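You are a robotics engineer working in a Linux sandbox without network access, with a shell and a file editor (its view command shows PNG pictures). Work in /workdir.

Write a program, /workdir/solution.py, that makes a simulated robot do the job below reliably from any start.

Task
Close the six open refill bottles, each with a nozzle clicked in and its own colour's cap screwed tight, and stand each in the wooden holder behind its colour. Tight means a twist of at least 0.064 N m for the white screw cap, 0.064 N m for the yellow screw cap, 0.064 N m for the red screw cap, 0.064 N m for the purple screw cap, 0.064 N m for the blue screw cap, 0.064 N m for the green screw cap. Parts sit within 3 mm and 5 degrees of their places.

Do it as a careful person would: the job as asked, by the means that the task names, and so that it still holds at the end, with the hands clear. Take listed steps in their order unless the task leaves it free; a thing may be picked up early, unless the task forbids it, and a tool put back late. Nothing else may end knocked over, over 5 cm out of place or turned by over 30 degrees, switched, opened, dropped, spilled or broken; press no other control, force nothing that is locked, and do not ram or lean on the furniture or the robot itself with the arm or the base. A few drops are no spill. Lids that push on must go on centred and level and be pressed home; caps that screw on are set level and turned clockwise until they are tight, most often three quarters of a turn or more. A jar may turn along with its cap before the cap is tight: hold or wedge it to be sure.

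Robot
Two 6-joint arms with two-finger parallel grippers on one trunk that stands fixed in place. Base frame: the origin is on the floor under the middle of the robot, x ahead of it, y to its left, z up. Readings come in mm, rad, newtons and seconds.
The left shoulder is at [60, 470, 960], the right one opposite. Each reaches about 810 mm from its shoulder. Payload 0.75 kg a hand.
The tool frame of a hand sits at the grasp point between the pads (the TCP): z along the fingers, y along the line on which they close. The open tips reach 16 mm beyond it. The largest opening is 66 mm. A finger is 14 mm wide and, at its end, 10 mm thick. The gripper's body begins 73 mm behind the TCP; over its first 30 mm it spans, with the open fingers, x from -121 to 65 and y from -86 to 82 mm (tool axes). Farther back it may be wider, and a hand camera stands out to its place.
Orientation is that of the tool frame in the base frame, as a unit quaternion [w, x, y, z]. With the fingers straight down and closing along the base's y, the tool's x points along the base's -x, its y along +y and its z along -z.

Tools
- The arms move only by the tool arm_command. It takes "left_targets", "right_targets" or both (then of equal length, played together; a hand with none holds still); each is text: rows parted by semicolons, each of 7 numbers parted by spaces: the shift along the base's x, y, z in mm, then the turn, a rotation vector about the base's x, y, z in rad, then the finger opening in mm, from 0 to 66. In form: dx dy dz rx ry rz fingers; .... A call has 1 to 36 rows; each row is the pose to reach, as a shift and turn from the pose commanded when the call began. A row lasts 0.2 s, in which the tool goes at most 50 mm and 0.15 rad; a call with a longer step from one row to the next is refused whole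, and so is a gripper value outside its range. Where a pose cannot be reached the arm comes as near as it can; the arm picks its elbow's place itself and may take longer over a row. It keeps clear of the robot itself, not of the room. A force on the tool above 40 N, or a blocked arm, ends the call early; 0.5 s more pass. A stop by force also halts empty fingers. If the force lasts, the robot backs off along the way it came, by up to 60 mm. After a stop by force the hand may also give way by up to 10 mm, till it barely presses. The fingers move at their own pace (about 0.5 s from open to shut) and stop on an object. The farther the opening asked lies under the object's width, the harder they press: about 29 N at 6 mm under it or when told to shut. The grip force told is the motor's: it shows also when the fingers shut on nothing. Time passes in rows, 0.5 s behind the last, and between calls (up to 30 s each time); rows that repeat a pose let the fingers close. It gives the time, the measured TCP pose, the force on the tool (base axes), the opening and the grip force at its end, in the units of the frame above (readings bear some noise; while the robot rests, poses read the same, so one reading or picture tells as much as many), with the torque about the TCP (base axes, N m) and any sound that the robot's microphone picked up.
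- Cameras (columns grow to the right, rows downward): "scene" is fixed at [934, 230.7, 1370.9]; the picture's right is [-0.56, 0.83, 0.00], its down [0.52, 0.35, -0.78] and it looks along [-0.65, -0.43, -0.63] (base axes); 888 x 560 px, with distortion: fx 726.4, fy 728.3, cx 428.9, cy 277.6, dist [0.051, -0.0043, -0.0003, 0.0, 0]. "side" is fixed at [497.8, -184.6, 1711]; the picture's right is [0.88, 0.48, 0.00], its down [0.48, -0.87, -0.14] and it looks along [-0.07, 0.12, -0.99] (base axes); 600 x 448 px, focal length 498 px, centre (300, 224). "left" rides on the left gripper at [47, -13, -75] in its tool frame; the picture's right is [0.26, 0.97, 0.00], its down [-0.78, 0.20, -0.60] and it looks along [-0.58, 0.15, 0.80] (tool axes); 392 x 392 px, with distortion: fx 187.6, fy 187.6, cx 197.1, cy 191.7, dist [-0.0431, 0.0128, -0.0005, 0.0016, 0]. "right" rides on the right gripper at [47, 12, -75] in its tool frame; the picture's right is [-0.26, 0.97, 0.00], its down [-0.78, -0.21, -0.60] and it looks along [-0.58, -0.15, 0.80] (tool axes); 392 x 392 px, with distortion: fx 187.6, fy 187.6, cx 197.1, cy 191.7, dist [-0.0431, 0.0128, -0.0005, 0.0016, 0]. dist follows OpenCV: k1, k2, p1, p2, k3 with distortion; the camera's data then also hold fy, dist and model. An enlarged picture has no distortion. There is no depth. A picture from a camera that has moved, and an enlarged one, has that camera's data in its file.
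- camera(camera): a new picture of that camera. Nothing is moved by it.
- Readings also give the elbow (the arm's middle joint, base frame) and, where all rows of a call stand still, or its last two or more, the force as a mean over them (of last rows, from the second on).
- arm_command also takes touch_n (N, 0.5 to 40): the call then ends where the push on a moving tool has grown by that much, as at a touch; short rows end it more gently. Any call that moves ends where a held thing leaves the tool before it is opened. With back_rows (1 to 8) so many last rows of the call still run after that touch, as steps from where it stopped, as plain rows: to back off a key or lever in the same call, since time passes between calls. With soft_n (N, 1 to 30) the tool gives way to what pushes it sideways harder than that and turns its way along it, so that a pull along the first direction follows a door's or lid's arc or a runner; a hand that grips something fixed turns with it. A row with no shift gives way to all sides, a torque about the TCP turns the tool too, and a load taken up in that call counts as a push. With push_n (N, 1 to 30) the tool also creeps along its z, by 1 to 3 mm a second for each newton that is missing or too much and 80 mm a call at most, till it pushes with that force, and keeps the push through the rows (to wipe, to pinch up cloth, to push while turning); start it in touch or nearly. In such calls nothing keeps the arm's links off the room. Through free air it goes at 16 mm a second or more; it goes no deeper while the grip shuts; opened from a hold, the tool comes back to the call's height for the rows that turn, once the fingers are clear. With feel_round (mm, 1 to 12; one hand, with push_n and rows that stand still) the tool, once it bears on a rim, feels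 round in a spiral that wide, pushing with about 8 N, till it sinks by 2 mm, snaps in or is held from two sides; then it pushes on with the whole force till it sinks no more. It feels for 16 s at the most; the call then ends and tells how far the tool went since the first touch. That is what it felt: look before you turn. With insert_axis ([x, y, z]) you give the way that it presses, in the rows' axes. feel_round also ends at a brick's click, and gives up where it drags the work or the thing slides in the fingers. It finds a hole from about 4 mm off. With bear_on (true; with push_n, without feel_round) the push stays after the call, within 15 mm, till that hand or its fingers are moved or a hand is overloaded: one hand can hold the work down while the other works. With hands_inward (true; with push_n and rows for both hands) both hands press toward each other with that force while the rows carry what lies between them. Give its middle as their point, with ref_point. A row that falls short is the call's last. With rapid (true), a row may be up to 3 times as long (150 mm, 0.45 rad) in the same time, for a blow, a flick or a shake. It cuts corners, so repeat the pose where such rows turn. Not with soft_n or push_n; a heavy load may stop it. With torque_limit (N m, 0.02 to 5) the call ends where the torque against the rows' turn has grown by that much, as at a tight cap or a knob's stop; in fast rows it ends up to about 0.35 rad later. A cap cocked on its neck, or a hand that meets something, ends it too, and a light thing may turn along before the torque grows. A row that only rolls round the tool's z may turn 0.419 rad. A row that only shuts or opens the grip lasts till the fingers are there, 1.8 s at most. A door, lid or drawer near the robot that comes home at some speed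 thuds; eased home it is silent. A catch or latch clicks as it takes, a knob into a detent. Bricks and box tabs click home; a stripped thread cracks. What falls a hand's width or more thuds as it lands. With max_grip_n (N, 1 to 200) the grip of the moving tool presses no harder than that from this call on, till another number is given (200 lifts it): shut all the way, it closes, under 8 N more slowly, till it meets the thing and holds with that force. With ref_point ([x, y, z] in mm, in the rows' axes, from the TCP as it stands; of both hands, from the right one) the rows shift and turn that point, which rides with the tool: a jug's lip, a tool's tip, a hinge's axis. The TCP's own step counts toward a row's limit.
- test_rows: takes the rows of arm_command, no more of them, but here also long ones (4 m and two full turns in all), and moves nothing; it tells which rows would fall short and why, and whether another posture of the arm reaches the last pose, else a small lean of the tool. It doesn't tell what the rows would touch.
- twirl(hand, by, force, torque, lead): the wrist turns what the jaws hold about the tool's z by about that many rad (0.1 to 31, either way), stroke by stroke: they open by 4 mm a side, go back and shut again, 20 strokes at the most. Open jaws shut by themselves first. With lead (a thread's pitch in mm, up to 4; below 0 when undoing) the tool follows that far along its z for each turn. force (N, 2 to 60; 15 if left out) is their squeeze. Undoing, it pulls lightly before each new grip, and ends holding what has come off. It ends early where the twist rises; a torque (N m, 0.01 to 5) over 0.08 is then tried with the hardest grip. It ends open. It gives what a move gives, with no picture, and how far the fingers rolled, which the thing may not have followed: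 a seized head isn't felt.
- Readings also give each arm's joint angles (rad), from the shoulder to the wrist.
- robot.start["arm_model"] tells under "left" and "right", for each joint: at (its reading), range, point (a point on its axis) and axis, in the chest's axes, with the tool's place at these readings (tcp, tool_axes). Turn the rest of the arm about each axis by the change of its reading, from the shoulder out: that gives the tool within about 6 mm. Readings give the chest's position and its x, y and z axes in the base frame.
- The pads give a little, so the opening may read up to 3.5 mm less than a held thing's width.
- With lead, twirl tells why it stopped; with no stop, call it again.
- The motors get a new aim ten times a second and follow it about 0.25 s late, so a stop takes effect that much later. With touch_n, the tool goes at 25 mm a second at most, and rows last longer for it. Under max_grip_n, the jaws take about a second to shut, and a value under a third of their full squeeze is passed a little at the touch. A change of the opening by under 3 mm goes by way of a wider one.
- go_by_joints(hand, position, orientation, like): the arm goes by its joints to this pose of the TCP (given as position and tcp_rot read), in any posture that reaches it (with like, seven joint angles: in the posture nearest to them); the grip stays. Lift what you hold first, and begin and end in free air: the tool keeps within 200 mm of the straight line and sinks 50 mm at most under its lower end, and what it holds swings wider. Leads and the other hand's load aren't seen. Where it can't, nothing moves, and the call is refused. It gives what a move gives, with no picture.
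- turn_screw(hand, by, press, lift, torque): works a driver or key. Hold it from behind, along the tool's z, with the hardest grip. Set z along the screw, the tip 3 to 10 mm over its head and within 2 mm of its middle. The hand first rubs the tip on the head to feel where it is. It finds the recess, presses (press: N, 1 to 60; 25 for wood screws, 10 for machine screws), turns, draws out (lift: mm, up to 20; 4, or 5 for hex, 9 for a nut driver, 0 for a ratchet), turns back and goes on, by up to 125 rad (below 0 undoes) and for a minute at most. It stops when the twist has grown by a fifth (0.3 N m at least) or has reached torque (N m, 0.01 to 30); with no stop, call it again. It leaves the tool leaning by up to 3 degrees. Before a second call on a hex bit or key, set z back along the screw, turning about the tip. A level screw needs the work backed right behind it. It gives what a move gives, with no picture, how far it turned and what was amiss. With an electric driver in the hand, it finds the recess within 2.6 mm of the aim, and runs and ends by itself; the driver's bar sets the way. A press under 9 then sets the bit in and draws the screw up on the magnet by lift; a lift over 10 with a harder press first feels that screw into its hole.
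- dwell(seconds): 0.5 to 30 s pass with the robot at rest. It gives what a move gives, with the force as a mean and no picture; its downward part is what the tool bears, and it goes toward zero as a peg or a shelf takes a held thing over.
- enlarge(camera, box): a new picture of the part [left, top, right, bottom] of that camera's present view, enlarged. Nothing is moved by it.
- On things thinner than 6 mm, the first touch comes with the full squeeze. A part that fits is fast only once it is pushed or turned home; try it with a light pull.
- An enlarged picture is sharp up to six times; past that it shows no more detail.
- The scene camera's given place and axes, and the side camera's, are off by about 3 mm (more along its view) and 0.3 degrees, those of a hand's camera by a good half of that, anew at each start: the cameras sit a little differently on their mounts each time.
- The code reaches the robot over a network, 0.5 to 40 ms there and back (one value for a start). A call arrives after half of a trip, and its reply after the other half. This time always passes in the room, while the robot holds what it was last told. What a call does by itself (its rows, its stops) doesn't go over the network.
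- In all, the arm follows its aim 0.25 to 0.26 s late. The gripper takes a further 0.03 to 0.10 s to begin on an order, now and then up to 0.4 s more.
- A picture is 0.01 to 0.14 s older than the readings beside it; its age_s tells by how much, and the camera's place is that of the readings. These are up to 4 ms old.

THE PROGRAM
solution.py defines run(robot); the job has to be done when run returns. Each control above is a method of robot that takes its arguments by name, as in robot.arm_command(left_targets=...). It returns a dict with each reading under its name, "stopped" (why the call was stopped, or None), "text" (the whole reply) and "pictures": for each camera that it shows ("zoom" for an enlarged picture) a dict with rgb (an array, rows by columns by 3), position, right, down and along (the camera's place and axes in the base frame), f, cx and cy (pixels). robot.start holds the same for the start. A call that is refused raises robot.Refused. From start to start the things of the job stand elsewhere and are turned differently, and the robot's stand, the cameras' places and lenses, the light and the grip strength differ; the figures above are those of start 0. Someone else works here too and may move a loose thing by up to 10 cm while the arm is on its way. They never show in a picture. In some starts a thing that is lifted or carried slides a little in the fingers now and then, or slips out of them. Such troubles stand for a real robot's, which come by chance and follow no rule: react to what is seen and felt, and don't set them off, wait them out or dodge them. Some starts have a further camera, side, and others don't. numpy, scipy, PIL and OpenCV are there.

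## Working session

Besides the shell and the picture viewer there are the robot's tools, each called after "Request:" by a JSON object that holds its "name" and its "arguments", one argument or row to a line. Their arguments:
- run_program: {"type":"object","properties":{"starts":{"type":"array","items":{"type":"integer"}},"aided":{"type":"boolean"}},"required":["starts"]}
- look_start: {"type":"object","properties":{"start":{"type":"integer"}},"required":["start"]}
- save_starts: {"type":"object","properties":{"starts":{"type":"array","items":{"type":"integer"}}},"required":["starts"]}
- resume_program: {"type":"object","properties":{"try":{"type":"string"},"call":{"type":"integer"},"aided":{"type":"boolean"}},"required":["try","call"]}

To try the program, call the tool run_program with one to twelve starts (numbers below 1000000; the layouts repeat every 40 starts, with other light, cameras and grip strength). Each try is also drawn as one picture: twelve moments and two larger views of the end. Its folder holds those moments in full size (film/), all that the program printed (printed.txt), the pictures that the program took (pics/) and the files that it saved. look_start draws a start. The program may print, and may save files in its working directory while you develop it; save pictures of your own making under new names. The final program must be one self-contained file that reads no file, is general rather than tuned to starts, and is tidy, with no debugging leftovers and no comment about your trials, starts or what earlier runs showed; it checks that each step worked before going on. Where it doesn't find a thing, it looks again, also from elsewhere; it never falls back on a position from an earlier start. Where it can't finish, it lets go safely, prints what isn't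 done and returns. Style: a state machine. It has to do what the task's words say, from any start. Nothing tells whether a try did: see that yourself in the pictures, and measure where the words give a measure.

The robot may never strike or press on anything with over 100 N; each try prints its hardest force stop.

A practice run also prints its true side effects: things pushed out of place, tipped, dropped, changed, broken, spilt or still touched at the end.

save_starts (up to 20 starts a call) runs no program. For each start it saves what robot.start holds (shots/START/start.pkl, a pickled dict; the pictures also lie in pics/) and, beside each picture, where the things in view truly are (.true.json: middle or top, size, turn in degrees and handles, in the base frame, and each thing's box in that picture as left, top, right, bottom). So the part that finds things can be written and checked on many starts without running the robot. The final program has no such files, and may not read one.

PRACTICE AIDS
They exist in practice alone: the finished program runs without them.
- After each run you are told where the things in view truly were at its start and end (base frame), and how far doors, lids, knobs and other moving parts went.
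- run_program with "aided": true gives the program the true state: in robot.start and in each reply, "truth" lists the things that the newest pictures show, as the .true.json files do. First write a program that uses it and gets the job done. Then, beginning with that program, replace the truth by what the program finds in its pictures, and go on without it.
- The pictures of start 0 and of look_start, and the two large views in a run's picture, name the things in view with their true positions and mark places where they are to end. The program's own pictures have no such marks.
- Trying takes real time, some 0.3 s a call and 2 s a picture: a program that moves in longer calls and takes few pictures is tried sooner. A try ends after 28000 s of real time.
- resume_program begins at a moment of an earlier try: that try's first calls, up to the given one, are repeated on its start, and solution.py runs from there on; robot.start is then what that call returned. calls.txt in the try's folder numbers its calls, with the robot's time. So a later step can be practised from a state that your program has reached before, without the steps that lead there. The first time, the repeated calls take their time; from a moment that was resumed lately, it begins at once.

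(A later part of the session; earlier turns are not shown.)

```bash
cd /workdir; cat src/p5_sight.py src/p6_find.py
```

```text
# ---------------------------------------------------------------------------
# The world as the program knows it, and how pictures keep that up to date.
# ---------------------------------------------------------------------------

ON_THREAD = spread([0.3, 0.3, 0.8], [0.02, 0.02, 0])


class World:
    def __init__(self, robot):
        self.robot, self.belief = robot, Belief()
        self.arms = {side: Arm(robot, side, self.belief) for side in SIDES}
        self.cameras = {side: arm.camera for side, arm in self.arms.items()}
        self.lenses = {}
        for name, picture in robot.start["pictures"].items():
            if name not in SIDES:
                self.cameras[name] = Frame(self.belief, camera_pose(picture), spread(3.5, 0.005))
            self.lenses[name] = View(picture, self.cameras[name])
        self.fixed = [name for name in self.cameras if name not in SIDES]
        self.holder = Thing(self.belief, "holder", None, HOLDER)
        self.bottles = {colour: Thing(self.belief, "bottle", colour, BOTTLE) for colour in COLOURS}
        self.caps = {colour: Thing(self.belief, "cap", colour, CAP) for colour in COLOURS}
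        nozzles = [Thing(self.belief, "nozzle", "white", RACKED_NOZZLE) for _ in COLOURS]
        self.things = [self.holder, *self.bottles.values(), *self.caps.values(), *nozzles]

    def placed(self):
        return [thing for thing in self.things if thing.placed]

    def riders(self, carrier, kind=None):
        return [thing for thing in self.things if thing.parent is carrier and kind in (None, thing.kind)]

    def held(self):
        return [thing for thing in self.things if thing.held()]

    def missing(self):
        """The things that have to be sought; what rides on another is first looked for with it."""
        return [thing for thing in self.things
                if not (thing.seen or thing.held()) and (not thing.parent or thing.parent.seen)]

    def plug(self, bottle):
        """The nozzle in a bottle is now one with it."""
        self.things.remove(self.riders(bottle)[0])
        bottle.shape = PLUGGED_BOTTLE

    def join(self, bottle):
        """The cap on a bottle is now one with it."""
        self.things.remove(self.caps[bottle.colour])
        bottle.shape = CLOSED_BOTTLE

    def part(self, bottle):
        """A bottle's cap is a thing of its own again, to be screwed further."""
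        cap, bottle.shape = self.caps[bottle.colour], PLUGGED_BOTTLE
        cap.restart((Z * (CAP_SEAT + 1.5), np.eye(3)), ON_THREAD * 2, bottle)
        cap.seen, cap.misses = True, 0
        self.things.append(cap)

    def picture(self, name, centre=None, radius=None):
        """A new view from a camera, whole or enlarged round a point; arms creep, so their readings are renewed."""
        if not any(arm.fresh for arm in self.arms.values()):
            reply = self.robot.dwell(seconds=0.5)
            for arm in self.arms.values():
                arm.read(reply)
        if centre is None:
            picture = self.robot.camera(camera=name)["pictures"][name]
        else:
            lens = self.lenses[name]
            lens.aim()
            half = lens.size * np.clip(radius * lens.scale(centre) / lens.size[1], 1 / 12, 0.49)
            middle = np.clip(lens.pixels(centre), half, lens.size - half)
            box = [round(value) for value in np.r_[middle - half, middle + half]]
            picture = self.robot.enlarge(camera=name, box=box)["pictures"]["zoom"]
        return View(picture, self.cameras[name])

    def robot_screens(self, view):
        """The robot's blocks that a camera may see, with their poses and margins."""
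        found = [(BASE, (np.zeros(3), np.eye(3)), 5.0)]
        for arm in self.arms.values():
            own = arm.camera is view.camera
            found += [(block, at, 1.0 if own else 3.0) for block, at in arm.bodies(fingers_only=own)]
        return [(block, at, margin) for block, at, margin in found
                if block.distance(place(invert(at), view.eye)) > margin]

    def screens(self, view, middle, extent, but=None):
        """Whatever may stand between a camera and a body."""
        found = [(other.shape, other.pose(), -0.25 if other is self.holder else 0.5)
                 for other in self.things if other.seen and other is not but]
        ray = unit(middle - view.eye)
        return [(shape, at, margin) for shape, at, margin in found + self.robot_screens(view)
                if norm(np.cross(place(at, shape.middle) - view.eye, ray)) < 1.3 * (shape.extent + extent)]

    def traces(self, view, things):
        view.aim()
        found = []
        for thing in things:
            middle, extent = thing.middle(), thing.shape.extent
            ahead = (middle - view.eye) @ view.axes[:, 2] > 0.5 * norm(middle - view.eye)
            if ahead and view.contains(view.pixels(middle), -extent * view.scale(middle)):
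                trace = Trace(view, thing, self.screens(view, middle, extent, thing))
                if len(trace.points) >= 8 and trace.share > 0.15:
                    found.append(trace)
        return found

    def adjust(self, prior, findings, blur=0.15):
        """One step of the iterated filter; returns the covariance that it would leave."""
        belief, count = self.belief, len(prior)
        matrix, vector = np.zeros((count, count)), np.zeros(count)
        for trace, offsets, weights in findings:
            more_matrix, more_vector = trace.evidence(offsets, weights, blur)
            matrix, vector = matrix + more_matrix, vector + more_vector
        cov = np.linalg.solve(np.eye(count) + belief.cov @ matrix, belief.cov)
        belief.mean[:] = prior + cov @ (vector + matrix @ (belief.mean - prior))
        return (cov + cov.T) / 2

    def observe(self, view, things=None):
        """Fit the things' outlines to a view; returns each trace with how well it fits."""
        prior, cov = self.belief.mean.copy(), self.belief.cov
        things = things or self.placed()
        traces = self.traces(view, things)
        firm = [trace for trace in traces if trace.thing.seen]
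        if len(firm) > 2 and np.median([trace.doubt(cov) for trace in firm]) > 4:
            cov = self.adjust(prior, common_leads(firm, cov), blur=2.0)
            traces = self.traces(view, things)
        for _ in range(2):
            if any(trace.doubt(cov) > 1.2 * trace.coarse for trace in traces):
                leads = [lead for trace in traces for lead in own_lead(trace, cov)]
                cov = self.adjust(prior, leads, blur=0.8)
                traces = self.traces(view, things)
        fits = {}
        for reach in (4, 3, 3, 2, 2):
            view.aim()
            findings = []
            for trace in traces:
                reach_here = reach * trace.coarse
                offsets, strength = view.edges(trace.pixels(), trace.normals, reach_here)
                weights = np.minimum(strength / 40, 1) / (1 + (offsets / (0.3 * reach_here)) ** 2)
                fits[trace] = trace.agreement((abs(offsets) < 0.9 * trace.coarse) & (strength > 12))
                if reach == 2:
                    fits[trace] *= ramp(trace.scores((trace.pixels() - trace.spots)[None])[0], 0.1, 0.25)
                if reach > 2 or fits[trace] > GOOD_FIT:
                    findings.append((trace, offsets, weights / trace.coarse ** 2))
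            cov = self.adjust(prior, findings)
        self.belief.cov = cov
        view.aim()
        return fits

    def reconsider(self, view, prior, fits):
        """Try whether the things that fit badly have been nudged or have slid; returns the fits that hold."""
        slides = {trace.thing: trace.slid() for trace, fit in fits.items()
                  if trace.thing.parent is view.camera.parent and trace.thing.held() and fit < FINE_FIT + 0.08}
        strays = {trace.thing: max(FINE_FIT - 0.08 * trace.thing.held(), fit + 0.14) for trace, fit in fits.items()
                  if slides.get(trace.thing) or trace.strayed(fit)}
        settled = self.belief.copy()
        while strays:
            self.belief.restore(prior)
            for thing in strays:
                thing.unsettle(view.camera, slides.get(thing))
            again = self.observe(view)
            proven = [trace.thing for trace, fit in again.items() if fit > strays.get(trace.thing, 1)]
            if len(proven) == len(strays):
                return again
            strays = {thing: strays[thing] for thing in proven}
        self.belief.restore(settled)
        return fits

    def study(self, view):
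        """Learn from a view where things are, and whether they are still there; returns those that it shows."""
        prior, shown = self.belief.copy(), set()
        fits = self.reconsider(view, prior, self.observe(view))
        for arm in self.arms.values():
            arm.fresh = False
        for trace, fit in fits.items():
            if fit > GOOD_FIT:
                trace.thing.confirm(view.eye)
                shown.add(trace.thing)
            elif fit < POOR_FIT and trace.share > 0.6 and trace.scale > 0.6:
                trace.thing.miss()
        return shown

    def study_closely(self, names, things, radius):
        """Study enlarged pictures from those of the cameras that have some of the things in sight."""
        centre = np.mean([thing.middle() for thing in things], 0)
        views = [self.picture(name, centre, radius) for name in names if self.traces(self.lenses[name], things)]
        return set().union(*map(self.study, views))


def lead(trace, shift, score):
    """A coarse finding: the outline as a whole lies this many pixels off."""
    count = len(trace.points)
    return [(trace, trace.normals @ shift, np.full(count, 4 * score / count / trace.coarse ** 2))] * (score > 0.25)


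def own_lead(trace, cov):
    """Seek an outline as far from its place as the doubt allows."""
    doubt = max(trace.doubt(cov), trace.coarse)
    shifts = lattice(3.5 * doubt, max(trace.coarse, doubt / 6)).reshape(-1, 2)
    scores = trace.scores(shifts[:, None])
    best = np.argmax(scores - 0.012 * (norm(shifts) / doubt) ** 2)
    return lead(trace, shifts[best], float(scores[best]))


def common_leads(traces, cov):
    """Seek many outlines that are all off by about the same shift."""
    reach = 3.5 * np.median([trace.doubt(cov) for trace in traces])
    grid = lattice(reach, max(1.5, reach / 40))
    shifts, slack = grid.reshape(-1, 2), len(grid) // 12 * 2 + 3
    maps = [trace.scores(shifts[:, None]).clip(min=0).reshape(grid.shape[:2]) for trace in traces]
    votes = sum(cv2.dilate(scores ** 2, np.ones((slack, slack))) * (0.3 if trace.colour == "white" else 1)
                for trace, scores in zip(traces, maps))
    near = abs(shifts - shifts[cv2.GaussianBlur(votes, (0, 0), 1).argmax()]).max(1) < reach * slack / len(grid)
    leads = []
    for trace, scores in zip(traces, maps):
        best = np.argmax(scores.ravel() * near)
        leads += lead(trace, shifts[best], float(scores.ravel()[best]))
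    return leads


# ---------------------------------------------------------------------------
# Finding things whose place is not known.
# ---------------------------------------------------------------------------

BENCH = np.dstack(np.meshgrid(np.arange(200, 800, 2.0), np.arange(-520, 520, 2.0), indexing="ij"))


def bench_points(height):
    return np.dstack([BENCH, np.full(BENCH.shape[:2], float(height))])


def peaks(scores, spacing, least, most):
    """Indices of the highest local maxima of a map."""
    scores = scores.astype(np.float32)
    found = np.argwhere((scores >= cv2.dilate(scores, np.ones((spacing, spacing)))) & (scores > least))
    return sorted(map(tuple, found), key=lambda index: -scores[index])[:most]


def find_holder(world, view):
    """Score and pose of the likeliest row of six round holes."""
    points = bench_points(TABLE + HOLDER.top)
    pixels = view.pixels(points)
    inside = view.contains(pixels)
    if not inside.any():
        return 0, None
    scale = view.scale(points[inside].mean(0))
    field = view.probe("grain", pixels, scale)
    along_x, along_y = np.gradient(pixels, axis=(0, 1))
    radius, rings = HOLDER.hole_radius / 2, 0
    for angle in np.linspace(0, 2 * np.pi, 24, endpoint=False):
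        u, v = unit(along_y * np.cos(angle) - along_x * np.sin(angle)).transpose(2, 0, 1)
        match = (field[..., 0] * (v * v - u * u) - field[..., 1] * 2 * u * v) * inside
        rings = rings + moved(match, radius * np.cos(angle), radius * np.sin(angle)) / 24
    rings, found = cv2.dilate(rings, np.ones((2, 2))), []
    for yaw in np.arange(-np.pi / 2, np.pi / 2, 0.025):
        row = sum(moved(rings, -run * np.sin(yaw) / 2, run * np.cos(yaw) / 2) for run in HOLDER.holes[:, 1])
        found.append((row.max(), yaw, points.reshape(-1, 3)[row.argmax()] - Z * HOLDER.top))
    _, yaw, middle = max(found, key=lambda entry: entry[0])
    poses = [(middle - turn(Z * angle) @ X * HOLDER.holes[0, 0], turn(Z * angle))
             for half in (0, np.pi) for angle in yaw + half + np.linspace(-0.03, 0.03, 5)]
    screens = world.screens(view, middle, HOLDER.extent, world.holder)
    outlines = [Outline(view, HOLDER, None, pose, screens, 4.0) for pose in poses]
    return max([outline.slide(5) for outline in outlines if outline.share > 0.5],
               key=lambda entry: entry[0], default=(0, None))


def moved(image, rows, columns):
    """The image as seen from this far down and to the right."""
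    shift = np.array([[1, 0, -columns], [0, 1, -rows]], float)
    return cv2.warpAffine(image.astype(np.float32), shift, image.shape[::-1])


def taken(world, view, but=None):
    """A mask of the pixels that belong to the robot or to things already seen."""
    mask = np.zeros(view.size[::-1], np.float32)
    for thing in world.things:
        if thing.seen and thing is not but and (thing.middle() - view.eye) @ view.axes[:, 2] > 30:
            centres, radii = thing.shape.balls()
            for pixel, radius in zip(view.pixels(place(thing.pose(), centres)), radii * view.scale(thing.middle())):
                cv2.circle(mask, (round(pixel[0]), round(pixel[1])), round(radius), 1, -1)
    for block, at, _ in world.robot_screens(view):
        points = place(at, block.points)
        if ((points - view.eye) @ view.axes[:, 2]).mean() > 0:
            cv2.fillConvexPoly(mask, cv2.convexHull(view.pixels(points).clip(-9000, 9000).astype(np.int32)), 1)
    return mask


def standing(shape):
    """The shape and pose, over the origin, that a thing has on the bench or in the tray."""
    return [(RACKED_NOZZLE, (Z * NOZZLE_FOOT, np.eye(3))) if shape is NOZZLE else (shape, (Z * TABLE, np.eye(3)))]


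def fallen(shape):
    return [(shape, shape.lying(heading)) for heading in np.linspace(0, 2 * np.pi, 20, endpoint=False)]


def stances(world, shape, astray):
    """Groups of stances, each with where it can occur. A part that has gone astray may lie, or rest on the holder."""
    if not astray:
        return [(standing(shape), True)]
    local = place(invert(world.holder.pose()), bench_points(TABLE))
    over = (abs(local) < HOLDER.half + 6)[..., :2].all(2)
    in_hole = norm((local[:, :, None] - HOLDER.holes)[..., :2]).min(2) < 6

    def lifted(options, height):
        return [(shape, shifted(pose, Z * height)) for _, pose in options]

    upright = [(shape, (Z * TABLE, np.eye(3)))]
    return [(standing(shape), ~over), (fallen(shape), True), (lifted(fallen(shape), HOLDER.top), over),
            (lifted(upright, HOLDER.top), over & ~in_hole), (lifted(upright, HOLDER.floor), in_hole)]


def candidates(view, options, colours, allowed, mask, screens):
    """Scores, poses and shapes of the places where one of the stances suits the edges."""
    shape, pose = options[0]
    points = bench_points(place(pose, shape.middle)[2])
    pixels = view.pixels(points)
    allowed = allowed & view.contains(pixels) & (sample(mask, pixels) < 0.5)
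    if not allowed.any():
        return []
    scale, free = view.scale(points[allowed].mean(0)), 1 - sample(mask, pixels)
    allowed &= cv2.GaussianBlur(norm(view.probe("grain", pixels, scale)) * free, (0, 0), shape.radius / 2) > 0.1
    allowed &= cv2.blur(sum(view.probe(colour, pixels, scale) for colour in colours) * free, (21, 21)) > 0.02
    scores = np.zeros((len(options), *allowed.shape))
    for row, column in np.unique(np.argwhere(allowed) // 30, axis=0) * 30:
        cells = np.argwhere(allowed[row:row + 30, column:column + 30]) + (row, column)
        spots = BENCH[tuple(cells.T)]
        for layer, (shape, pose) in zip(scores, options):
            outline = Outline(view, shape, None, shifted(pose, np.r_[spots.mean(0), 0]))
            if outline.share > 0.5:
                layer[tuple(cells.T)] = outline.level_scores(spots - spots.mean(0))
    found = []
    for index in peaks(scores.max(0), 5, 0.25, 30):
        shape, pose = options[scores[(slice(None), *index)].argmax()]
        outlines = [Outline(view, shape, None, compose((np.r_[BENCH[index], 0], turn(Z * spin)), pose), screens)
                    for spin in ((-0.1, 0, 0.1) if len(options) > 1 else (0,))]
        if all(outline.share > 0.5 for outline in outlines):
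            found.append((*max((outline.slide(3) for outline in outlines), key=lambda entry: entry[0]), shape))
    return found


def overlaps(shape, pose, other):
    centres, radii = shape.balls()
    other_centres, other_radii = other.shape.balls()
    distances = norm(place(pose, centres)[:, None] - place(other.pose(), other_centres))
    return (distances - radii[:, None] - other_radii).min() < -2


def find_parts(world, view, missing, allowed, astray):
    """Look for the bottles, caps and nozzles that are missing; returns those found."""
    ground, offers, found = world.holder if astray else None, [], []
    mask, screens = taken(world, view, ground), [(HOLDER, world.holder.pose(), -0.25)] * astray
    guises = {thing: [thing.whole()] + [CLOSED_BOTTLE] * len(world.riders(thing, "cap")) for thing in missing}
    for shape in dict.fromkeys(sum(guises.values(), [])):
        colours = {thing.colour for thing in missing if shape in guises[thing]}
        for options, where in stances(world, shape, astray):
            offers += [(*offer, shape) for offer in candidates(view, options, colours, allowed & where, mask, screens)]
    for _, pose, shape, whole in sorted(offers, key=lambda offer: -offer[0] * offer[2].extent ** 0.3):
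        if any(other.seen and other is not ground and overlaps(shape, pose, other) for other in world.things):
            continue
        outline = Outline(view, shape, None, pose, world.screens(view, place(pose, shape.middle), shape.extent))
        inner = outline.spots - outline.normals * 2 * outline.scale
        if outline.share < 0.5 or sample(mask, inner[None]).mean() > 0.5:
            continue
        colour = max(COLOURS, key=outline.likeness)
        alike = [thing for thing in missing if whole in guises[thing] and thing.colour == colour and not thing.seen]
        if alike and outline.scores() * outline.likeness(colour) > (0.55 if colour == "white" else 0.45):
            thing = min(alike, key=lambda other: norm(other.pose()[0] - pose[0]))
            thing.shape = shape if whole is NOZZLE else thing.shape
            upright = spread([6, 6, 2.5 if whole is NOZZLE else 0.1], 0)
            thing.turn_up(pose, upright if pose[1][2, 2] > 0.9 else spread([6, 6, 1], [0.04, 0.04, 0.15]))
            found.append(thing)
            mask = taken(world, view, ground)
    return found


def find_stance(world, view, thing, eye):
    """Seen from one place, a thing may be nearer or lean that way; a second view decides. Tells whether it fits."""
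    (point, axes), middle, shape = thing.pose(), thing.middle(), thing.whole()
    ray, screens = unit(eye - middle), world.screens(view, middle, shape.extent + 30, thing)

    def rated(shape, pose, reach):
        outline = Outline(view, shape, thing.colour, pose, screens)
        return outline.slide(reach) if outline.share > 0.35 else (0, pose)

    plain, found = rated(thing.shape, (point, axes), 4)[0], []
    if plain > 0.55:
        return True
    for angle, height in itertools.product(np.arange(-12, 13) * 0.14, range(0, 32, 4)):
        turned = turn(unit(np.cross(ray, axes[:, 2])) * angle) @ axes
        pose = middle - turned @ shape.middle, turned
        found.append(rated(shape, shifted(pose, ray * (TABLE + height - shape.lowest(pose)) / ray[2]), 3))
    score, pose = max(found, key=lambda entry: entry[0])
    if score > max(plain + 0.1, 0.5):
        thing.shape = shape
        thing.turn_up(pose, spread(3, 0.08))
    return score > 0.5 or plain > 0.4


def bareness(world, view):
    """Where a view shows the bench at all, and where it shows it bare."""
    points = bench_points(TABLE)
    pixels = view.pixels(points)
    ahead = (points - view.eye) @ view.axes[:, 2] > 0.5 * norm(points - view.eye)
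    shown = ahead & view.contains(pixels) & (sample(cv2.dilate(taken(world, view), np.ones((7, 7))), pixels) < 0.5)
    if not shown.any():
        return shown, shown
    rgb = view.probe("rgb", pixels, view.scale(points[shown].mean(0)))
    top = rgb.max(2)
    grey = (top - rgb.min(2) < 0.22 * top + 6) & (top < 225)
    rough = norm(rgb - cv2.GaussianBlur(rgb, (0, 0), 2.5)) > 8 + 0.12 * top
    return shown, shown & grey & ~rough


def label_samples(world, view):
    """For each of the holder's labels, the sum of red, green and blue in a view, and the count."""
    pose, sums = world.holder.pose(), np.zeros((6, 4))
    patch = corners((-3, 0, 3), np.linspace(-11, 11, 7), (0,))
    for index, centre in enumerate(HOLDER.labels):
        points = place(pose, centre + patch)
        shown = view.contains(view.pixels(points))
        for screen, at, margin in world.screens(view, points.mean(0), 16, world.holder):
            shown &= ~screen.hides(place(invert(at), points), place(invert(at), view.eye), margin + 1)
        if shown.sum() > 8:
            rgb = view.probe("rgb", view.pixels(points[shown])[None], view.scale(points[0]))[0]
            sums[index] = np.r_[np.median(rgb, 0), 1]
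    return sums


def label_order(sums):
    """Which hole belongs to each colour: the match that best explains how the labels differ."""
    pure = np.array([np.cos(np.radians(hue - np.array([0, 120, 240]))) for hue, _ in HUES.values()] + [0 * Z])
    holes, colours = linear_sum_assignment(-(sums[:, :3] / np.maximum(sums[:, 3:], 1)) @ pure.T)
    return {COLOURS[colour]: hole for hole, colour in zip(holes, colours)}
```

```bash
cd /workdir; cat src/p7_plan.py
```

```text
# ---------------------------------------------------------------------------
# Planning. A hand comes down on a thing and leaves it straight upward, and it
# crosses the bench above everything, so only the low poses need to be clear.
# ---------------------------------------------------------------------------

Grip = collections.namedtuple("Grip", "low depth opening width slant")
Station = collections.namedtuple("Station", "arm pose grip cost")
Carry = collections.namedtuple("Carry", "thing station goal cost")
Fitting = collections.namedtuple("Fitting", "clear close marks")

# Heights of a thing over its goal: clear of all there, about to touch, and past each rim that may catch it.
ON_BENCH = Fitting(14.0, 4.0, (2.5,))
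IN_MOUTH = Fitting(15.0, 10.5, (6.9,))
ON_NECK = Fitting(38.0, 12.5, (7.0, 2.8))
IN_HOLE = Fitting(30.0, 22.5, (15.0, 2.5))

# low: height of the fingertips on the thing; depth: how far behind the tips its axis passes;
# slant: the tilt off that axis past which the fingers would close on a wider part.
COLLAR = Grip(11.8, 3.5, 30.0, 10.8, 2.0)
SKIRT, KNOB = Grip(4.0, 9.0, 44.0, 24.5, 2.0), Grip(30.0, 3.0, 34.0, 12.9, 1.55)
THROAT, BELLY = Grip(58.5, 5.0, 34.0, 14.0, 1.55), Grip(27.0, 8.0, 44.0, 26.5, 2.0)
SCREWED_SKIRT = SKIRT._replace(low=CAP_SEAT + SKIRT.low)
GRIPS = {NOZZLE: (COLLAR, COLLAR._replace(opening=19.0)),
         CAP: (SKIRT, KNOB, KNOB._replace(opening=21.0)),
         BOTTLE: (THROAT, BELLY, THROAT._replace(opening=22.0)),
         PLUGGED_BOTTLE: (THROAT, BELLY, THROAT._replace(opening=22.0)),
         CLOSED_BOTTLE: (SCREWED_SKIRT, BELLY, KNOB._replace(low=CAP_SEAT + KNOB.low, opening=21.0))}
TILTS, ROLLS = np.radians(np.arange(-104, 105, 8)), np.radians(np.arange(-21, 22, 7))
TURNS = np.array([turn(Z * angle) for angle in np.linspace(0, 2 * np.pi, 30, endpoint=False)])
SIGHT = Block(np.r_[corners((44, 50), (-14, 14), (-75,)), corners((6, 14), (-4, 4), (-5,))])
HEADROOM = TABLE + 122
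CARRY_COST = 2.5
FINGER_GAP = 2.5
SCREW_HEIGHT = KNOB.low + 15


class Blocked(Trouble):
    """There is no way to do a step as things stand."""


def grasp(grip, tilt):
    """The tool's pose in the frame of a thing that it holds, tilted off the thing's axis."""
    axes = turn(-Y * tilt) @ DOWN
    height = grip.low + grip.depth * np.cos(tilt) + 5.1 * abs(np.sin(tilt)) + 8 * np.clip(abs(tilt) - 1.3, 0, 0.25)
    return Z * height - axes @ [3.4, 0, 15 - grip.depth], axes


def round_about(origin, tool):
    """All the ways to have a tool pose that is given in the frame of an upright thing."""
    return compose((origin, TURNS), tool)


def lying_grasp(grip, pose, tilt, roll=0.0):
    """The tool's pose that grasps a lying thing from above; NaN where the bench is in the way."""
    along = pose[1][:, 2]
    across = turn(along * roll) @ unit(np.cross(Z, along)) * (1 if tilt > 0 else -1)
    tool = compose((pose[0], np.c_[np.cross(across, along), across, along]), grasp(grip, tilt))
    sunk = TABLE + 0.7 - place(tool, hand_corners(grip.opening)[0])[:, 2].min()
    return shifted(tool, Z * (max(sunk, 0) if sunk < 2 and 0.6 < abs(tilt) < grip.slant else np.nan))


def stacked(poses):
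    return tuple(np.array(column) for column in zip(*poses))


def standing_grasps(grip, origin):
    """Tool poses, by tilt and turn, that hold a thing standing here."""
    return stacked([round_about(origin + (0 if abs(tilt) < 1.3 else np.nan), grasp(grip, tilt)) for tilt in TILTS])


def laying_grasps(grip, shape, spot):
    """Tool poses, by tilt and heading, that hold a thing lying here."""
    return stacked([round_about(spot * [1, 1, 0], lying_grasp(grip, shape.lying(0), tilt)) for tilt in TILTS])


def pick_grasps(grip, thing):
    if not thing.lies():
        return standing_grasps(grip, thing.pose()[0])
    return stacked([stacked([lying_grasp(grip, thing.pose(), tilt, roll) for roll in ROLLS]) for tilt in TILTS])


def hand_corners(opening):
    """The corners of the finger blades, and those of the rest of the hand."""
    parts = [place(at, block.points) for block, at in hand_parts(opening)]
    return np.concatenate(parts[0:4:2]), np.concatenate([parts[1], *parts[3:], LENS.points])


def clearances(parts, poses, centres, radii):
    """For each of many tool poses, the least distance from parts of the hand to some balls."""
    local = (centres - poses[0][:, None]) @ poses[1]
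    return np.min([(block.distance((local - at[0]) @ at[1]) - radii).min(1, initial=99) for block, at in parts], 0)


def beyond(points):
    """How far each place of the bench lies outside the hull of some points."""
    rim = ConvexHull(points, qhull_options="QJ").equations
    return (BENCH @ rim[:, :2].T + rim[:, 2]).max(2)


def excess(value):
    return np.maximum(value, 0) ** 2


class Planner:
    def __init__(self, world):
        self.world = world
        self.shown, self.bare = np.zeros((2, *BENCH.shape[:2]))
        self.tray, self.marks = np.zeros((0, 3)), np.zeros((0, 2))
        self.gap = FINGER_GAP

    def take_stock(self):
        """Note the tray and the stretch of the bench that the job's things mark out; among the parts it is bare."""
        things = [thing for thing in self.world.placed() if not thing.parent]
        racked = [thing.pose()[0][:2] for thing in things if thing.shape is RACKED_NOZZLE]
        if len(racked) > 2:
            middle, size, angle = cv2.minAreaRect(np.float32(racked))
            runs = [np.linspace(-side / 2 - 10, side / 2 + 10, int(side / 7) + 4) for side in size]
            self.tray = place((np.r_[middle, TABLE + 9], turn(Z * np.radians(angle))), corners(*runs, (0,)))
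        parts = [thing.middle()[:2] for thing in things if thing.kind in ("bottle", "cap")]
        if len(parts) > 2 and not len(self.marks):
            self.bare[beyond(parts) < 18] = np.inf
        marks = np.concatenate([place(thing.pose(), thing.shape.balls()[0]) for thing in things] + [self.tray])
        self.marks = cv2.convexHull(np.float32(np.r_[self.marks, marks[:, :2]]))[:, 0]

    def rule_out(self, spot):
        self.bare[norm(BENCH - spot[:2]) < 50] = -np.inf

    def balls(self, ignore=()):
        """Centres and radii of the balls that fill everything at rest, but for some things."""
        centres, radii = [self.tray], [np.full(len(self.tray), 4.0)]
        for thing in self.world.placed():
            if thing not in (*self.world.held(), *ignore):
                more_centres, more_radii = thing.shape.balls()
                centres, radii = centres + [place(thing.pose(), more_centres)], radii + [more_radii]
        return np.concatenate(centres), np.concatenate(radii)

    def level(self):
        """The height above which a hand and its load are clear of everything."""
        centres, radii = self.balls()
        return max((centres[:, 2] + radii).max(initial=0), BASE.points[:, 2].max()) + 16

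    def costs(self, arm, poses, opening, balls, foot):
        """How awkward each of many tool poses is, with a load whose foot is this high; infinite if impossible."""
        tips, body = (poses[0][..., None, :] + points @ poses[1].swapaxes(-1, -2) for points in hand_corners(opening))
        joints, halfway, raised = (arm.solve(shifted(poses, Z * (HEADROOM - foot) * part), margin)
                                   for part, margin in ((0, 0.12), (0.5, 0.08), (1, 0.08)))
        able = (abs(joints - halfway) + abs(raised - halfway) < 1.5).all(-1) & (body[..., 2].min(-1) > TABLE + 8)
        costs = np.full(able.shape, np.inf)
        if not able.any():
            return costs
        joints, raised, tips, body, *poses = (array[able] for array in (joints, raised, tips, body, *poses))
        centres, radii = balls
        near = norm(centres - poses[0].mean(0)) < 200
        centres, radii, whole = centres[near], radii[near], (np.zeros(3), np.eye(3))
        room = np.min([clearances(hand_parts(opening) + [(LENS, whole)], poses, centres, radii),
                       body[..., 2].min(1) - TABLE - 4, BASE.distance(np.hstack([tips, body])).min(1) - 15], 0)
        overhang = np.where(body[..., 2] < TABLE + 200, body[..., 0], 0).max(1) - self.marks[:, 0].max()
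        pads = poses[0].mean(0) - Z * 12
        ray = pads + np.outer(np.arange(25, 250, 12), unit(self.world.lenses["scene"].eye - pads))
        hidden = (0.6 * ramp(clearances([(SIGHT, whole)], poses, centres, radii), 4, -2)
                  + 0.5 * ramp(clearances(hand_parts(opening), poses, ray, 0), 12, 0))
        tilt = np.arccos(np.clip(-poses[1][:, 2, 2], -1, 1))
        strain = (3 * excess(1 - joints[:, 2]) + 3 * excess(0.7 - joints[:, 4]) + 30 * excess(0.62 - raised[:, 2])
                  + 500 * excess(JOINT_LOW + 0.18 - joints).sum(1) + 500 * excess(joints - JOINT_HIGH + 0.18).sum(1)
                  + 0.2 * joints[:, 3] ** 2 + 0.02 * joints[:, 5] ** 2)
        cost = 2 * tilt ** 2 + strain + hidden + excess(12 - room) / 20 + excess(overhang - 55) / 2000
        costs[able] = np.where(room > self.gap, cost, np.inf)
        return costs

    def table(self, poses, grip, ignore, foot=TABLE):
        """The costs of grasps, by arm, tilt and turn."""
        balls = self.balls(ignore)
        return np.array([self.costs(arm, poses, grip.opening, balls, foot) for arm in self.world.arms.values()])

    def pick_table(self, grip, thing):
        partners = [thing.parent] if thing.parent in self.world.bottles.values() else []
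        foot = TABLE if thing.lies() else thing.pose()[0][2]
        return self.table(pick_grasps(grip, thing), grip, [thing, *partners], foot)

    def put_table(self, grip, origin, ignore):
        return self.table(standing_grasps(grip, origin), grip, ignore, origin[2])

    def screw_costs(self, origin, ignore):
        """For each arm, how awkward it is to turn a cap right round on a bottle that stands here."""
        poses, costs = round_about(origin, (Z * (CAP_SEAT + SCREW_HEIGHT), DOWN)), []
        for arm in self.world.arms.values():
            able = np.isfinite(arm.solve(poses, 0.3)).all(1)
            ways = self.costs(arm, poses, KNOB.opening, self.balls(ignore), origin[2] + CAP_SEAT)[able]
            costs.append(0.7 * ways.min() + 0.3 * ways.max() if able.sum() > 23 else np.inf)
        return np.array(costs)

    def screw_station(self, bottle, cap):
        """The tool's pose at the start of a stroke, with the wrist turned back as far as it goes."""
        costs = self.screw_costs(bottle.pose()[0], [bottle, cap])
        if np.isinf(costs.min()):
            raise Blocked(f"the cap on the {bottle} cannot be turned where it stands")
        arm = self.world.arms[SIDES[costs.argmin()]]
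        poses = round_about(cap.pose()[0], (Z * SCREW_HEIGHT, DOWN))
        best = np.nanargmin(arm.solve(poses, 0.3)[:, 5])
        return Station(arm, (poses[0][best], poses[1][best]), KNOB, costs.min())

    def put_costs(self, thing, goal):
        """The costs of the tool poses, by turn, that have a held thing upright at a goal."""
        poses = round_about(goal.origin(), invert(thing.local()))
        return self.costs(thing.parent, poses, thing.grip.opening, self.balls(goal.partners), goal.origin()[2])

    def put_pose(self, thing, goal):
        costs = self.put_costs(thing, goal)
        if np.isinf(costs.min()):
            raise Blocked(f"the {thing} cannot be set down there the way it is held")
        return compose((goal.origin(), TURNS[costs.argmin()]), invert(thing.local()))

    def spots(self, ignore, room=28.0):
        """Places on the bare bench with room round them."""
        outside, bare = beyond(self.marks), np.uint8((self.bare > 0) & (self.bare >= 0.7 * self.shown))
        patches = cv2.connectedComponents(cv2.erode(bare, np.ones((3, 3))), connectivity=4)[1]
        joined = np.isin(patches, patches[(outside < -5) & (patches > 0)])
        free = (joined & (cv2.blur(np.float32(bare), (29, 29)) > 0.96) & (outside < 110)
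                & (BENCH[..., 0] > self.marks[:, 0].min() + 15) & (BENCH[..., 0] < self.marks[:, 0].max() - 20))
        spots = BENCH[5::11, 5::11][free[5::11, 5::11]]
        centres, radii = self.balls(ignore)
        spots = spots[(norm(spots[:, None] - centres[:, :2]) - radii).min(1) > room]
        spots = spots[np.min([norm(spots - point[:2]) for point in SHOULDER.values()], 0) < 690]
        spots = spots[np.argsort(abs(spots[:, 1]) + 0.5 * spots[:, 0])]
        chosen = []
        for spot in spots:
            if all(norm(spot - other) > 28 for other in chosen):
                chosen.append(spot)
        return [np.r_[spot, TABLE] for spot in chosen[:45]]

    def nearest_spots(self, thing):
        return sorted(self.spots([thing]), key=lambda spot: norm(spot - thing.middle()))

    def carry(self, grip, thing, picks, puts, goal, later=0.0):
        """The cheapest way to take a thing up so that the same grasp can set it down."""
        total = picks + puts.min(2, keepdims=True)
        side, *way = np.unravel_index(total.argmin(), total.shape)
        pose = tuple(part[tuple(way)] for part in pick_grasps(grip, thing))
        station = Station(self.world.arms[SIDES[side]], pose, grip, picks[(side, *way)])
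        return Carry(thing, station, goal, total.min() + CARRY_COST + later)

    def direct(self, grip, thing, goal):
        puts = self.put_table(grip, goal.origin(), [thing, *goal.partners])
        return self.carry(grip, thing, self.pick_table(grip, thing), puts, goal)

    def route(self, thing, goal):
        """The first carry on the cheapest way to a goal, with the first of a thing's grips that has one."""
        for grip in GRIPS[thing.whole()]:
            best = min(self.ways(grip, thing, goal), key=lambda way: way.cost)
            if np.isfinite(best.cost):
                break
        return best

    def ways(self, grip, thing, goal):
        """The carry straight to a goal and, if that is awkward, those to a halt on the bench."""
        picks = self.pick_table(grip, thing)
        puts = self.put_table(grip, goal.origin(), [thing, *goal.partners])
        ways = [self.carry(grip, thing, picks, puts, goal)]
        if ways[0].cost > 4 * CARRY_COST and np.isfinite(picks.min() + puts.min()):
            for spot in self.spots([thing]):
                halts = self.put_table(grip, spot, [thing])
                ways.append(self.carry(grip, thing, picks, halts, Spot(spot), link(halts, puts) + CARRY_COST))
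            if thing.lies() and np.isinf(min(way.cost for way in ways)):
                ways += self.layings(grip, thing, picks, puts)
        return ways

    def layings(self, grip, thing, picks, puts):
        """Carries that lay a lying thing down again so that it can be stood up from there."""
        ways = []
        for spot in self.spots([thing], room=thing.shape.extent + 12)[:20]:
            poses = laying_grasps(grip, thing.whole(), spot)
            halts = self.table(poses, grip, [thing])
            onward = (halts + puts.min(2, keepdims=True)).min((0, 1))
            onward = np.minimum(onward, 4 * CARRY_COST + halts[:, 19:22].min((0, 1)))
            total = picks.min(2, keepdims=True) + halts + onward
            _, tilt, heading = best = np.unravel_index(total.argmin(), total.shape)
            only = np.full(halts.shape, np.inf)
            only[best] = halts[best]
            bed = Spot(spot, laid=(poses[0][tilt, heading], poses[1][tilt, heading]))
            ways.append(self.carry(grip, thing, picks, only, bed, onward[heading] + 2 * CARRY_COST))
        return ways

    def workplace(self, bottle, hole, cap=None):
        """The spot to screw a bottle's cap on at; None if it is best left where it stands."""
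        picks, cap_picks = self.pick_table(GRIPS[bottle.shape][0], bottle), cap and self.pick_table(SKIRT, cap)
        shelves = self.put_table(SCREWED_SKIRT, hole.origin(), [bottle, cap])
        spots = [bottle.pose()[0]] * (not bottle.lies()) + self.spots([bottle])
        tables, ways = [self.put_table(SCREWED_SKIRT, spot, [bottle]) for spot in spots], []
        for index, (spot, here) in enumerate(zip(spots, tables)):
            halts = [table for other, table in zip(spots, tables) if norm(other - spot) > 42]
            stays = index == 0 and not bottle.lies()
            cost = self.screw_costs(spot, [bottle]).min() + min(journey(here, shelves, halts), 12 * CARRY_COST)
            cost += journey(cap_picks, here, halts) if cap else 0
            cost += 0 if stays else min(journey(picks, here, halts), 9 * CARRY_COST) + CARRY_COST
            ways.append((cost, None if stays else spot))
        cost, spot = min(ways, key=lambda way: way[0], default=(np.inf, None))
        if np.isinf(cost):
            raise Blocked(f"there is no place to screw the cap on the {bottle}")
        return spot


def link(picks, puts):
    """The cost of one carry between two tables of grasps."""
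    return (picks.min(2) + puts.min(2)).min() + CARRY_COST


def journey(picks, puts, halts):
    """The cost of the cheapest way between two tables of grasps, with one halt at the most."""
    return min([link(picks, puts)] + [link(picks, halt) + link(halt, puts) + CARRY_COST for halt in halts])


class Spot:
    """A goal on the bench. A thing that is to lie there has its tool pose given."""
    carrier, partners, fitting = None, (), ON_BENCH

    def __init__(self, point, laid=None):
        self.point, self.laid = point, laid

    def origin(self):
        return self.point


class Socket:
    """A goal on another thing: a bottle's mouth or neck, or a hole of the holder."""
    laid = None

    def __init__(self, carrier, point, fitting):
        self.carrier, self.point, self.fitting = carrier, point, fitting
        self.partners = (carrier,) if carrier.kind == "bottle" else ()

    def origin(self):
        return place(self.carrier.pose(), self.point)
```

```bash
cd /workdir; cat src/p8_hands.py
```

```text
# ---------------------------------------------------------------------------
# Handling: the moves of which the job is made, and the looks that guide them.
# ---------------------------------------------------------------------------

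PARKING = np.array([230.0, 0.0, 50.0])
CREEP = spread([0.3, 0.05, 0.3], [0.002, 0.005, 0.002])
MOST_DABS = 20
CLICK_FORCES = (5, 8, 11, 14, 17, 20, 23)
STARTING_FORCE, TIGHTENING_FORCE = 14.0, 28.0
SCREW_STEP = 0.53
TIGHT_TWIST = 0.09


class Hands:
    def __init__(self, world, planner):
        self.world, self.planner = world, planner

    def lowest(self, arm, pose):
        """The height of the lowest point of a hand and its load, at a tool pose."""
        heights = [place(pose, points)[:, 2].min() for points in hand_corners(arm.opening)]
        for thing in self.world.riders(arm):
            centres, radii = thing.shape.balls()
            heights.append((place(compose(pose, thing.local()), centres)[:, 2] - radii).min())
        return min(heights)

    def above(self, arm, pose):
        return shifted(pose, Z * max(0, self.planner.level() - self.lowest(arm, pose)))

    def guard(self, arm, done):
        """Make sure that a move ran to its end, and that the load is still there."""
        reason = arm.stopped or "it fell short"
        for thing in self.world.riders(arm):
            if not done:
                arm.grip(0)
            if arm.width < 1.5:
                self.forget(thing)
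                arm.grip(thing.grip.opening)
                raise Trouble(f"the {thing} slipped out of the fingers")
        if not done:
            raise Trouble(f"the {arm.side} arm was stopped: {reason}")

    def forget(self, thing):
        """A thing has left the hand, and may be anywhere below it."""
        thing.hand_over(None, np.zeros(6))
        thing.placed = thing.seen = False

    def swung_up(self, arm, joints):
        """These joint readings, with the shoulder raised till hand and load are clear of everything."""
        joints, level = joints.copy(), self.planner.level()
        while self.lowest(arm, arm.pose(joints)) < level - 3 and joints[1] > JOINT_LOW[1]:
            joints[1] -= 0.01
        return joints

    def rise(self, arm):
        """Go straight up; at the end of its reach, the arm swings up instead."""
        pose = self.above(arm, arm.pose())
        if pose[0][2] > arm.pose()[0][2] + 4:
            try:
                path = arm.line(pose)
            except Trouble:
                path = [self.swung_up(arm, arm.joints)]
            self.guard(arm, arm.follow(path))

    def cross(self, arm, pose, opening=None):
        """Go over everything to above a pose, the straight way and without tipping the load."""
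        self.rise(arm)
        start, end = arm.pose(), self.above(arm, pose)
        way, path = arm.solve(end) - arm.joints, []
        if np.isnan(way).any():
            raise Trouble(f"the {arm.side} arm cannot reach that far")
        for part in np.linspace(0, 1, int(max(abs(way).max() / 0.24, norm(end[0] - start[0]) / 36)) + 2)[1:]:
            joints = arm.joints + way * part
            axes = arm.pose(joints)[1]
            for thing in self.world.riders(arm):
                axis = thing.local()[1][:, 2]
                axes = swing(axes @ axis, unit((start[1] * (1 - part) + end[1] * part) @ axis)) @ axes
            straight = arm.solve(self.above(arm, (start[0] + (end[0] - start[0]) * part, axes)))
            path.append(self.swung_up(arm, straight if abs(straight - joints).max() < 0.7 else joints))
        self.guard(arm, arm.follow(path, opening))

    def park(self, arm):
        if norm(arm.pose()[0] - SHOULDER[arm.side] - PARKING) > 60 and not self.world.riders(arm):
            self.cross(arm, (SHOULDER[arm.side] + PARKING, DOWN))

    def travel(self, arm, pose, opening=None):
        for other in self.world.arms.values():
            if other is not arm:
                self.park(other)
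        self.cross(arm, pose, opening)

    def outlook(self, arm, point, swivel):
        """Bring a hand's camera to look down on a point of the bench; tells whether it can."""
        way = (point - SHOULDER[arm.side]) * [1, 1, 0]
        axes = turn(Z * (np.arctan2(way[1], way[0]) + swivel)) @ DOWN
        way += axes[:, 0] * 120
        spot = SHOULDER[arm.side] + unit(way) * np.clip(norm(way), 240, 480)
        for bottle in self.world.riders(arm, "bottle"):
            axes = swing(axes @ bottle.local()[1][:, 2], Z) @ axes
        pose = np.r_[np.clip(spot[:2], [240, -470], [560, 470]), TABLE + 220], axes
        if np.isnan(arm.solve(pose, 0.1)).any():
            return False
        self.travel(arm, pose)
        return True

    def overlook(self, arm, things):
        """Before going down, check that nothing round the things has been moved."""
        world, missing = self.world, self.world.missing()
        world.study(world.picture(arm.side))
        world.study_closely(["scene"], things, 110)
        if any(thing.misses for thing in world.placed() if thing not in missing):
            world.study(world.picture(arm.side, things[0].middle(), 110))
        for thing in world.missing():
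            if thing not in missing:
                raise Trouble(f"the {thing} is no longer where it was")

    def peer(self, arm, things, others=()):
        """A close look, that has to show the things."""
        radius = 18 + min(max(thing.shape.extent for thing in things), 45)
        shown = self.world.study_closely([arm.side, *others], things, radius)
        if not shown.issuperset(things):
            for thing in things:
                thing.loosen(thing.play() * (thing not in shown))
            shown |= self.world.study_closely([arm.side, *self.world.fixed], things, radius + 15)
        for thing in things:
            if thing not in shown:
                thing.miss()
                raise Trouble(f"the {thing} does not show where it should be")

    def home_in(self, arm, pose, tolerance):
        self.guard(arm, arm.settle(pose, tolerance))

    def take(self, thing, station):
        """Come down on a thing and shut the fingers on it; one that lies is taken from low down, and gently."""
        arm, grip, hover = station.arm, station.grip, 3.0 * thing.lies()

        def frame():
            return thing.pose() if thing.lies() else (thing.pose()[0], np.eye(3))

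        def aim(height):
            return shifted(compose(frame(), offset), Z * height)

        offset = compose(invert(frame()), station.pose)
        self.travel(arm, station.pose, grip.opening)
        self.overlook(arm, [thing])
        self.guard(arm, arm.glide(aim(24)))
        self.peer(arm, [thing])
        self.home_in(arm, aim(hover), 2.0)
        self.peer(arm, [thing])
        self.home_in(arm, aim(hover), 0.9)
        if not arm.near(aim(hover), 3.0):
            raise Trouble(f"the fingers do not get down beside the {thing}")
        before = thing.pose()
        if thing.lies():
            for _ in range(3):
                if arm.pose()[0][2] > aim(-0.5)[0][2] and arm.force[2] < TOUCH:
                    self.guard(arm, arm.glide(aim(-2), pace=4.0))
            arm.grip(0, max_grip_n=6)
        arm.grip(0, **{"max_grip_n": 200} if thing.lies() else {})
        if not 0.6 * grip.width < arm.width < grip.width + 4:
            arm.grip(grip.opening)
            thing.loosen(thing.play())
            raise Trouble(f"the fingers did not close properly on the {thing}")
        point, axes = compose(invert(arm.pose()), before)
        thing.shape, thing.shaky, thing.grip = thing.whole(), thing.lies(), grip
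        thing.restart((point * [1, 0, 1], swing(axes[:, 2], unit(axes[:, 2] * [1, 0, 1])) @ axes),
                      spread([0.9, 0.3, 0.9], 0.012), arm)
        for other in self.world.riders(None, "nozzle") * (thing.kind == "nozzle"):
            other.loosen(0.4 * other.play())

    def aim(self, thing, goal, height, tool=None):
        """The tool's pose that has a held thing this high over its goal, turned like a given pose or its own."""
        if goal.laid:
            return shifted(goal.laid, Z * height)
        (point, held), (_, axes) = thing.local(), tool or thing.parent.pose()
        upright = swing(axes @ held[:, 2], Z) @ axes
        return goal.origin() - upright @ point + Z * height, upright

    def height(self, thing, goal):
        return thing.parent.pose()[0][2] - self.aim(thing, goal, 0)[0][2]

    def put(self, thing, goal):
        """Carry a held thing to its goal, set it in or down, and let go."""
        arm, fitting = thing.parent, goal.fitting
        if norm(thing.pose()[0] - goal.origin()) > fitting.marks[-1] + 1.5 or not goal.carrier:
            self.bring(arm, thing, goal)
            self.lower(arm, thing, goal)
        elif fitting is IN_MOUTH:
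            self.click(arm, thing, goal)
        if not goal.carrier and self.sink(arm, thing, goal, -4.0, 0):
            self.planner.rule_out(goal.origin())
            raise Blocked(f"there is no bench under the {thing}")
        self.unload(arm, thing, goal.origin())
        arm.grip(thing.grip.opening)
        self.leave(thing, goal)
        if thing.clicked:
            self.world.plug(goal.carrier)
        self.guard(arm, arm.glide(shifted(arm.pose(), Z * 25)))
        self.peer(arm, [goal.carrier if thing.clicked else thing], ["scene"])

    def put_aside(self, thing):
        """Set a held thing down on the nearest free place, by feel alone."""
        arm = thing.parent
        goals = (Spot(spot) for spot in self.planner.nearest_spots(thing))
        goal = next((goal for goal in goals if np.isfinite(self.planner.put_costs(thing, goal).min())), None)
        if not goal:
            raise Trouble(f"there is no room to set the {thing} down")
        self.travel(arm, self.planner.put_pose(thing, goal))
        self.home_in(arm, self.aim(thing, goal, 30), 3.0)
        self.let_go(thing)

    def let_go(self, thing):
        """Lower a held thing till it rests on something, and open the fingers."""
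        arm, goal = thing.parent, Spot(np.r_[thing.pose()[0][:2], TABLE])
        for mark in np.arange(self.height(thing, goal) - 4, -9, -4):
            if not self.sink(arm, thing, goal, mark, 0):
                break
        self.unload(arm, thing, goal.origin())
        arm.grip(thing.grip.opening)
        self.leave(thing, goal)
        thing.seen = False
        self.rise(arm)

    def bring(self, arm, thing, goal):
        """Bring a held thing to just over its goal."""
        self.rise(arm)
        thing.loosen(CREEP)
        self.world.study_closely([arm.side], [thing], 45)
        for _ in range(3):
            pose = self.aim(thing, goal, 0, goal.laid or self.planner.put_pose(thing, goal))
            self.travel(arm, pose)
            thing.loosen(CREEP)
            self.overlook(arm, [thing, *goal.partners])
            if norm(gap(self.aim(thing, goal, 0, pose), pose) / spread(25, 0.1)) < 1:
                break
        if self.height(thing, goal) > goal.fitting.clear:
            self.home_in(arm, self.aim(thing, goal, goal.fitting.clear), 2.0)
        self.peer(arm, [thing, *goal.partners], self.world.fixed)
        self.home_in(arm, self.aim(thing, goal, goal.fitting.close), 1.4)

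    def sink(self, arm, thing, goal, mark, offset):
        """Aim a held thing a little under a height; the soft joints keep it from pressing hard on a rim."""
        self.guard(arm, arm.glide(shifted(self.aim(thing, goal, mark - 3.5), offset), pace=4.0))
        return self.height(thing, goal) < mark

    def lower(self, arm, thing, goal):
        """Let a held thing down into its goal; while it lands on a rim, lift it and try beside.

        A nozzle that has wedged feels like one on the rim, so it is pressed either way.
        """
        for attempt in range(MOST_DABS):
            offset = turn(Z * 2.4 * attempt) @ X * 0.05 * attempt
            if goal.carrier and attempt % 4 == 0:
                goal.carrier.loosen(0.15 * goal.carrier.play() * (attempt > 0))
                thing.loosen(4 * CREEP * (attempt > 0))
                self.peer(arm, [thing, *goal.partners], ["scene"])
            if goal.carrier:
                self.home_in(arm, shifted(self.aim(thing, goal, goal.fitting.close), offset), 0.9)
            entered = all(self.sink(arm, thing, goal, mark, offset) for mark in goal.fitting.marks)
            if self.click(arm, thing, goal) if goal.fitting is IN_MOUTH else entered:
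                return
            self.guard(arm, arm.glide(self.aim(thing, goal, goal.fitting.close), pace=6.0, pressed=True))
        raise Trouble(f"the {thing} does not go in")

    def bear(self, arm, thing, point, sink, force=None, roll=0.0, gain=0.6):
        """One small step with a held thing: down, back over a point, and to upright."""
        at, axes = thing.pose()
        tilt = np.cross(axes[:, 2], Z) * 0.3
        shift = (point - at) * [gain, gain, 0] - Z * sink + np.cross(tilt, arm.pose()[0] - at)
        self.guard(arm, arm.push(np.r_[shift, tilt], arm.force[2] if force is None else force, roll))

    def click(self, arm, nozzle, goal):
        """Press a nozzle ever harder into its bottle; tells whether it went down."""
        for force in CLICK_FORCES:
            self.bear(arm, nozzle, goal.origin(), 0, force)
            if arm.snapped:
                self.bear(arm, nozzle, goal.origin(), 0, 9)
                nozzle.clicked = self.height(nozzle, goal) < 4
                break
            if self.height(nozzle, goal) < -6:
                break
        self.unload(arm, nozzle, goal.origin())
        return nozzle.clicked or self.height(nozzle, goal) < 3

    def unload(self, arm, thing, point):
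        """Take the push off a held thing, so that the hand stays put when it lets go."""
        for _ in range(3):
            if arm.force[2] > 4:
                self.bear(arm, thing, point, 0, force=0)

    def leave(self, thing, goal):
        """Note where a thing is that has just been let go."""
        (point, axes), carrier = thing.pose(), goal.carrier
        if goal.laid:
            pose = shifted(thing.shape.lying(np.arctan2(axes[1, 2], axes[0, 2])), thing.middle() * [1, 1, 0])
            thing.turn_up(pose, spread([4, 4, 1], [0.04, 0.04, 0.15]))
        elif not carrier:
            thing.restart((np.r_[point[:2], TABLE], np.eye(3)), spread([2, 2, 0.1], 0))
        else:
            height = np.clip(place(invert(carrier.pose()), point)[2] - goal.point[2], -6, 6)
            play = 1.5 if goal.fitting is IN_HOLE else 0.3
            thing.restart((goal.point + Z * height, np.eye(3)), spread([play, play, 1.5], [0.025, 0.025, 0]), carrier)
            carrier.loosen(carrier.play() * (0.5 if goal.partners else 0.1))

    def stroke(self, bottle, cap):
        """Turn a cap clockwise by its knob as far as the wrist goes; tells whether it has become tight.

        Once the cap is nearly down, the fingertips bear on its shoulder so hard that the bench holds the bottle.
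        """
        station = self.planner.screw_station(bottle, cap)
        arm, height, twists, force = station.arm, max(CAP_SEAT, cap.local()[0][2]), [], 0
        goal = Socket(bottle, Z * height, ON_NECK)
        self.take(cap, station)
        try:
            while arm.joints[5] + SCREW_STEP < JOINT_HIGH[5] - 0.15 and not tight(twists):
                seated = height < CAP_SEAT + 0.8
                wanted = TIGHTENING_FORCE if seated else STARTING_FORCE
                for _ in range(2 * (wanted > force + 3)):
                    self.bear(arm, cap, goal.origin(), 0, wanted)
                force = wanted
                self.bear(arm, cap, goal.origin(), 0, force, roll=SCREW_STEP)
                height = max(CAP_SEAT, height - PITCH * SCREW_STEP / (2 * np.pi))
                twists += [arm.moment[2]] * bool(seated)
            self.unload(arm, cap, goal.origin())
        finally:
            arm.grip(KNOB.opening)
            cap.restart((Z * height, np.eye(3)), ON_THREAD, bottle)
            bottle.loosen(bottle.play())
        self.guard(arm, arm.glide(shifted(arm.pose(), Z * 20)))
        self.peer(arm, [cap, bottle], ["scene"])
        return tight(twists) and cap.local()[0][2] < CAP_SEAT + 2.2


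def tight(twists):
    return len(twists) >= 5 and np.mean(twists[-5:]) > TIGHT_TWIST
```

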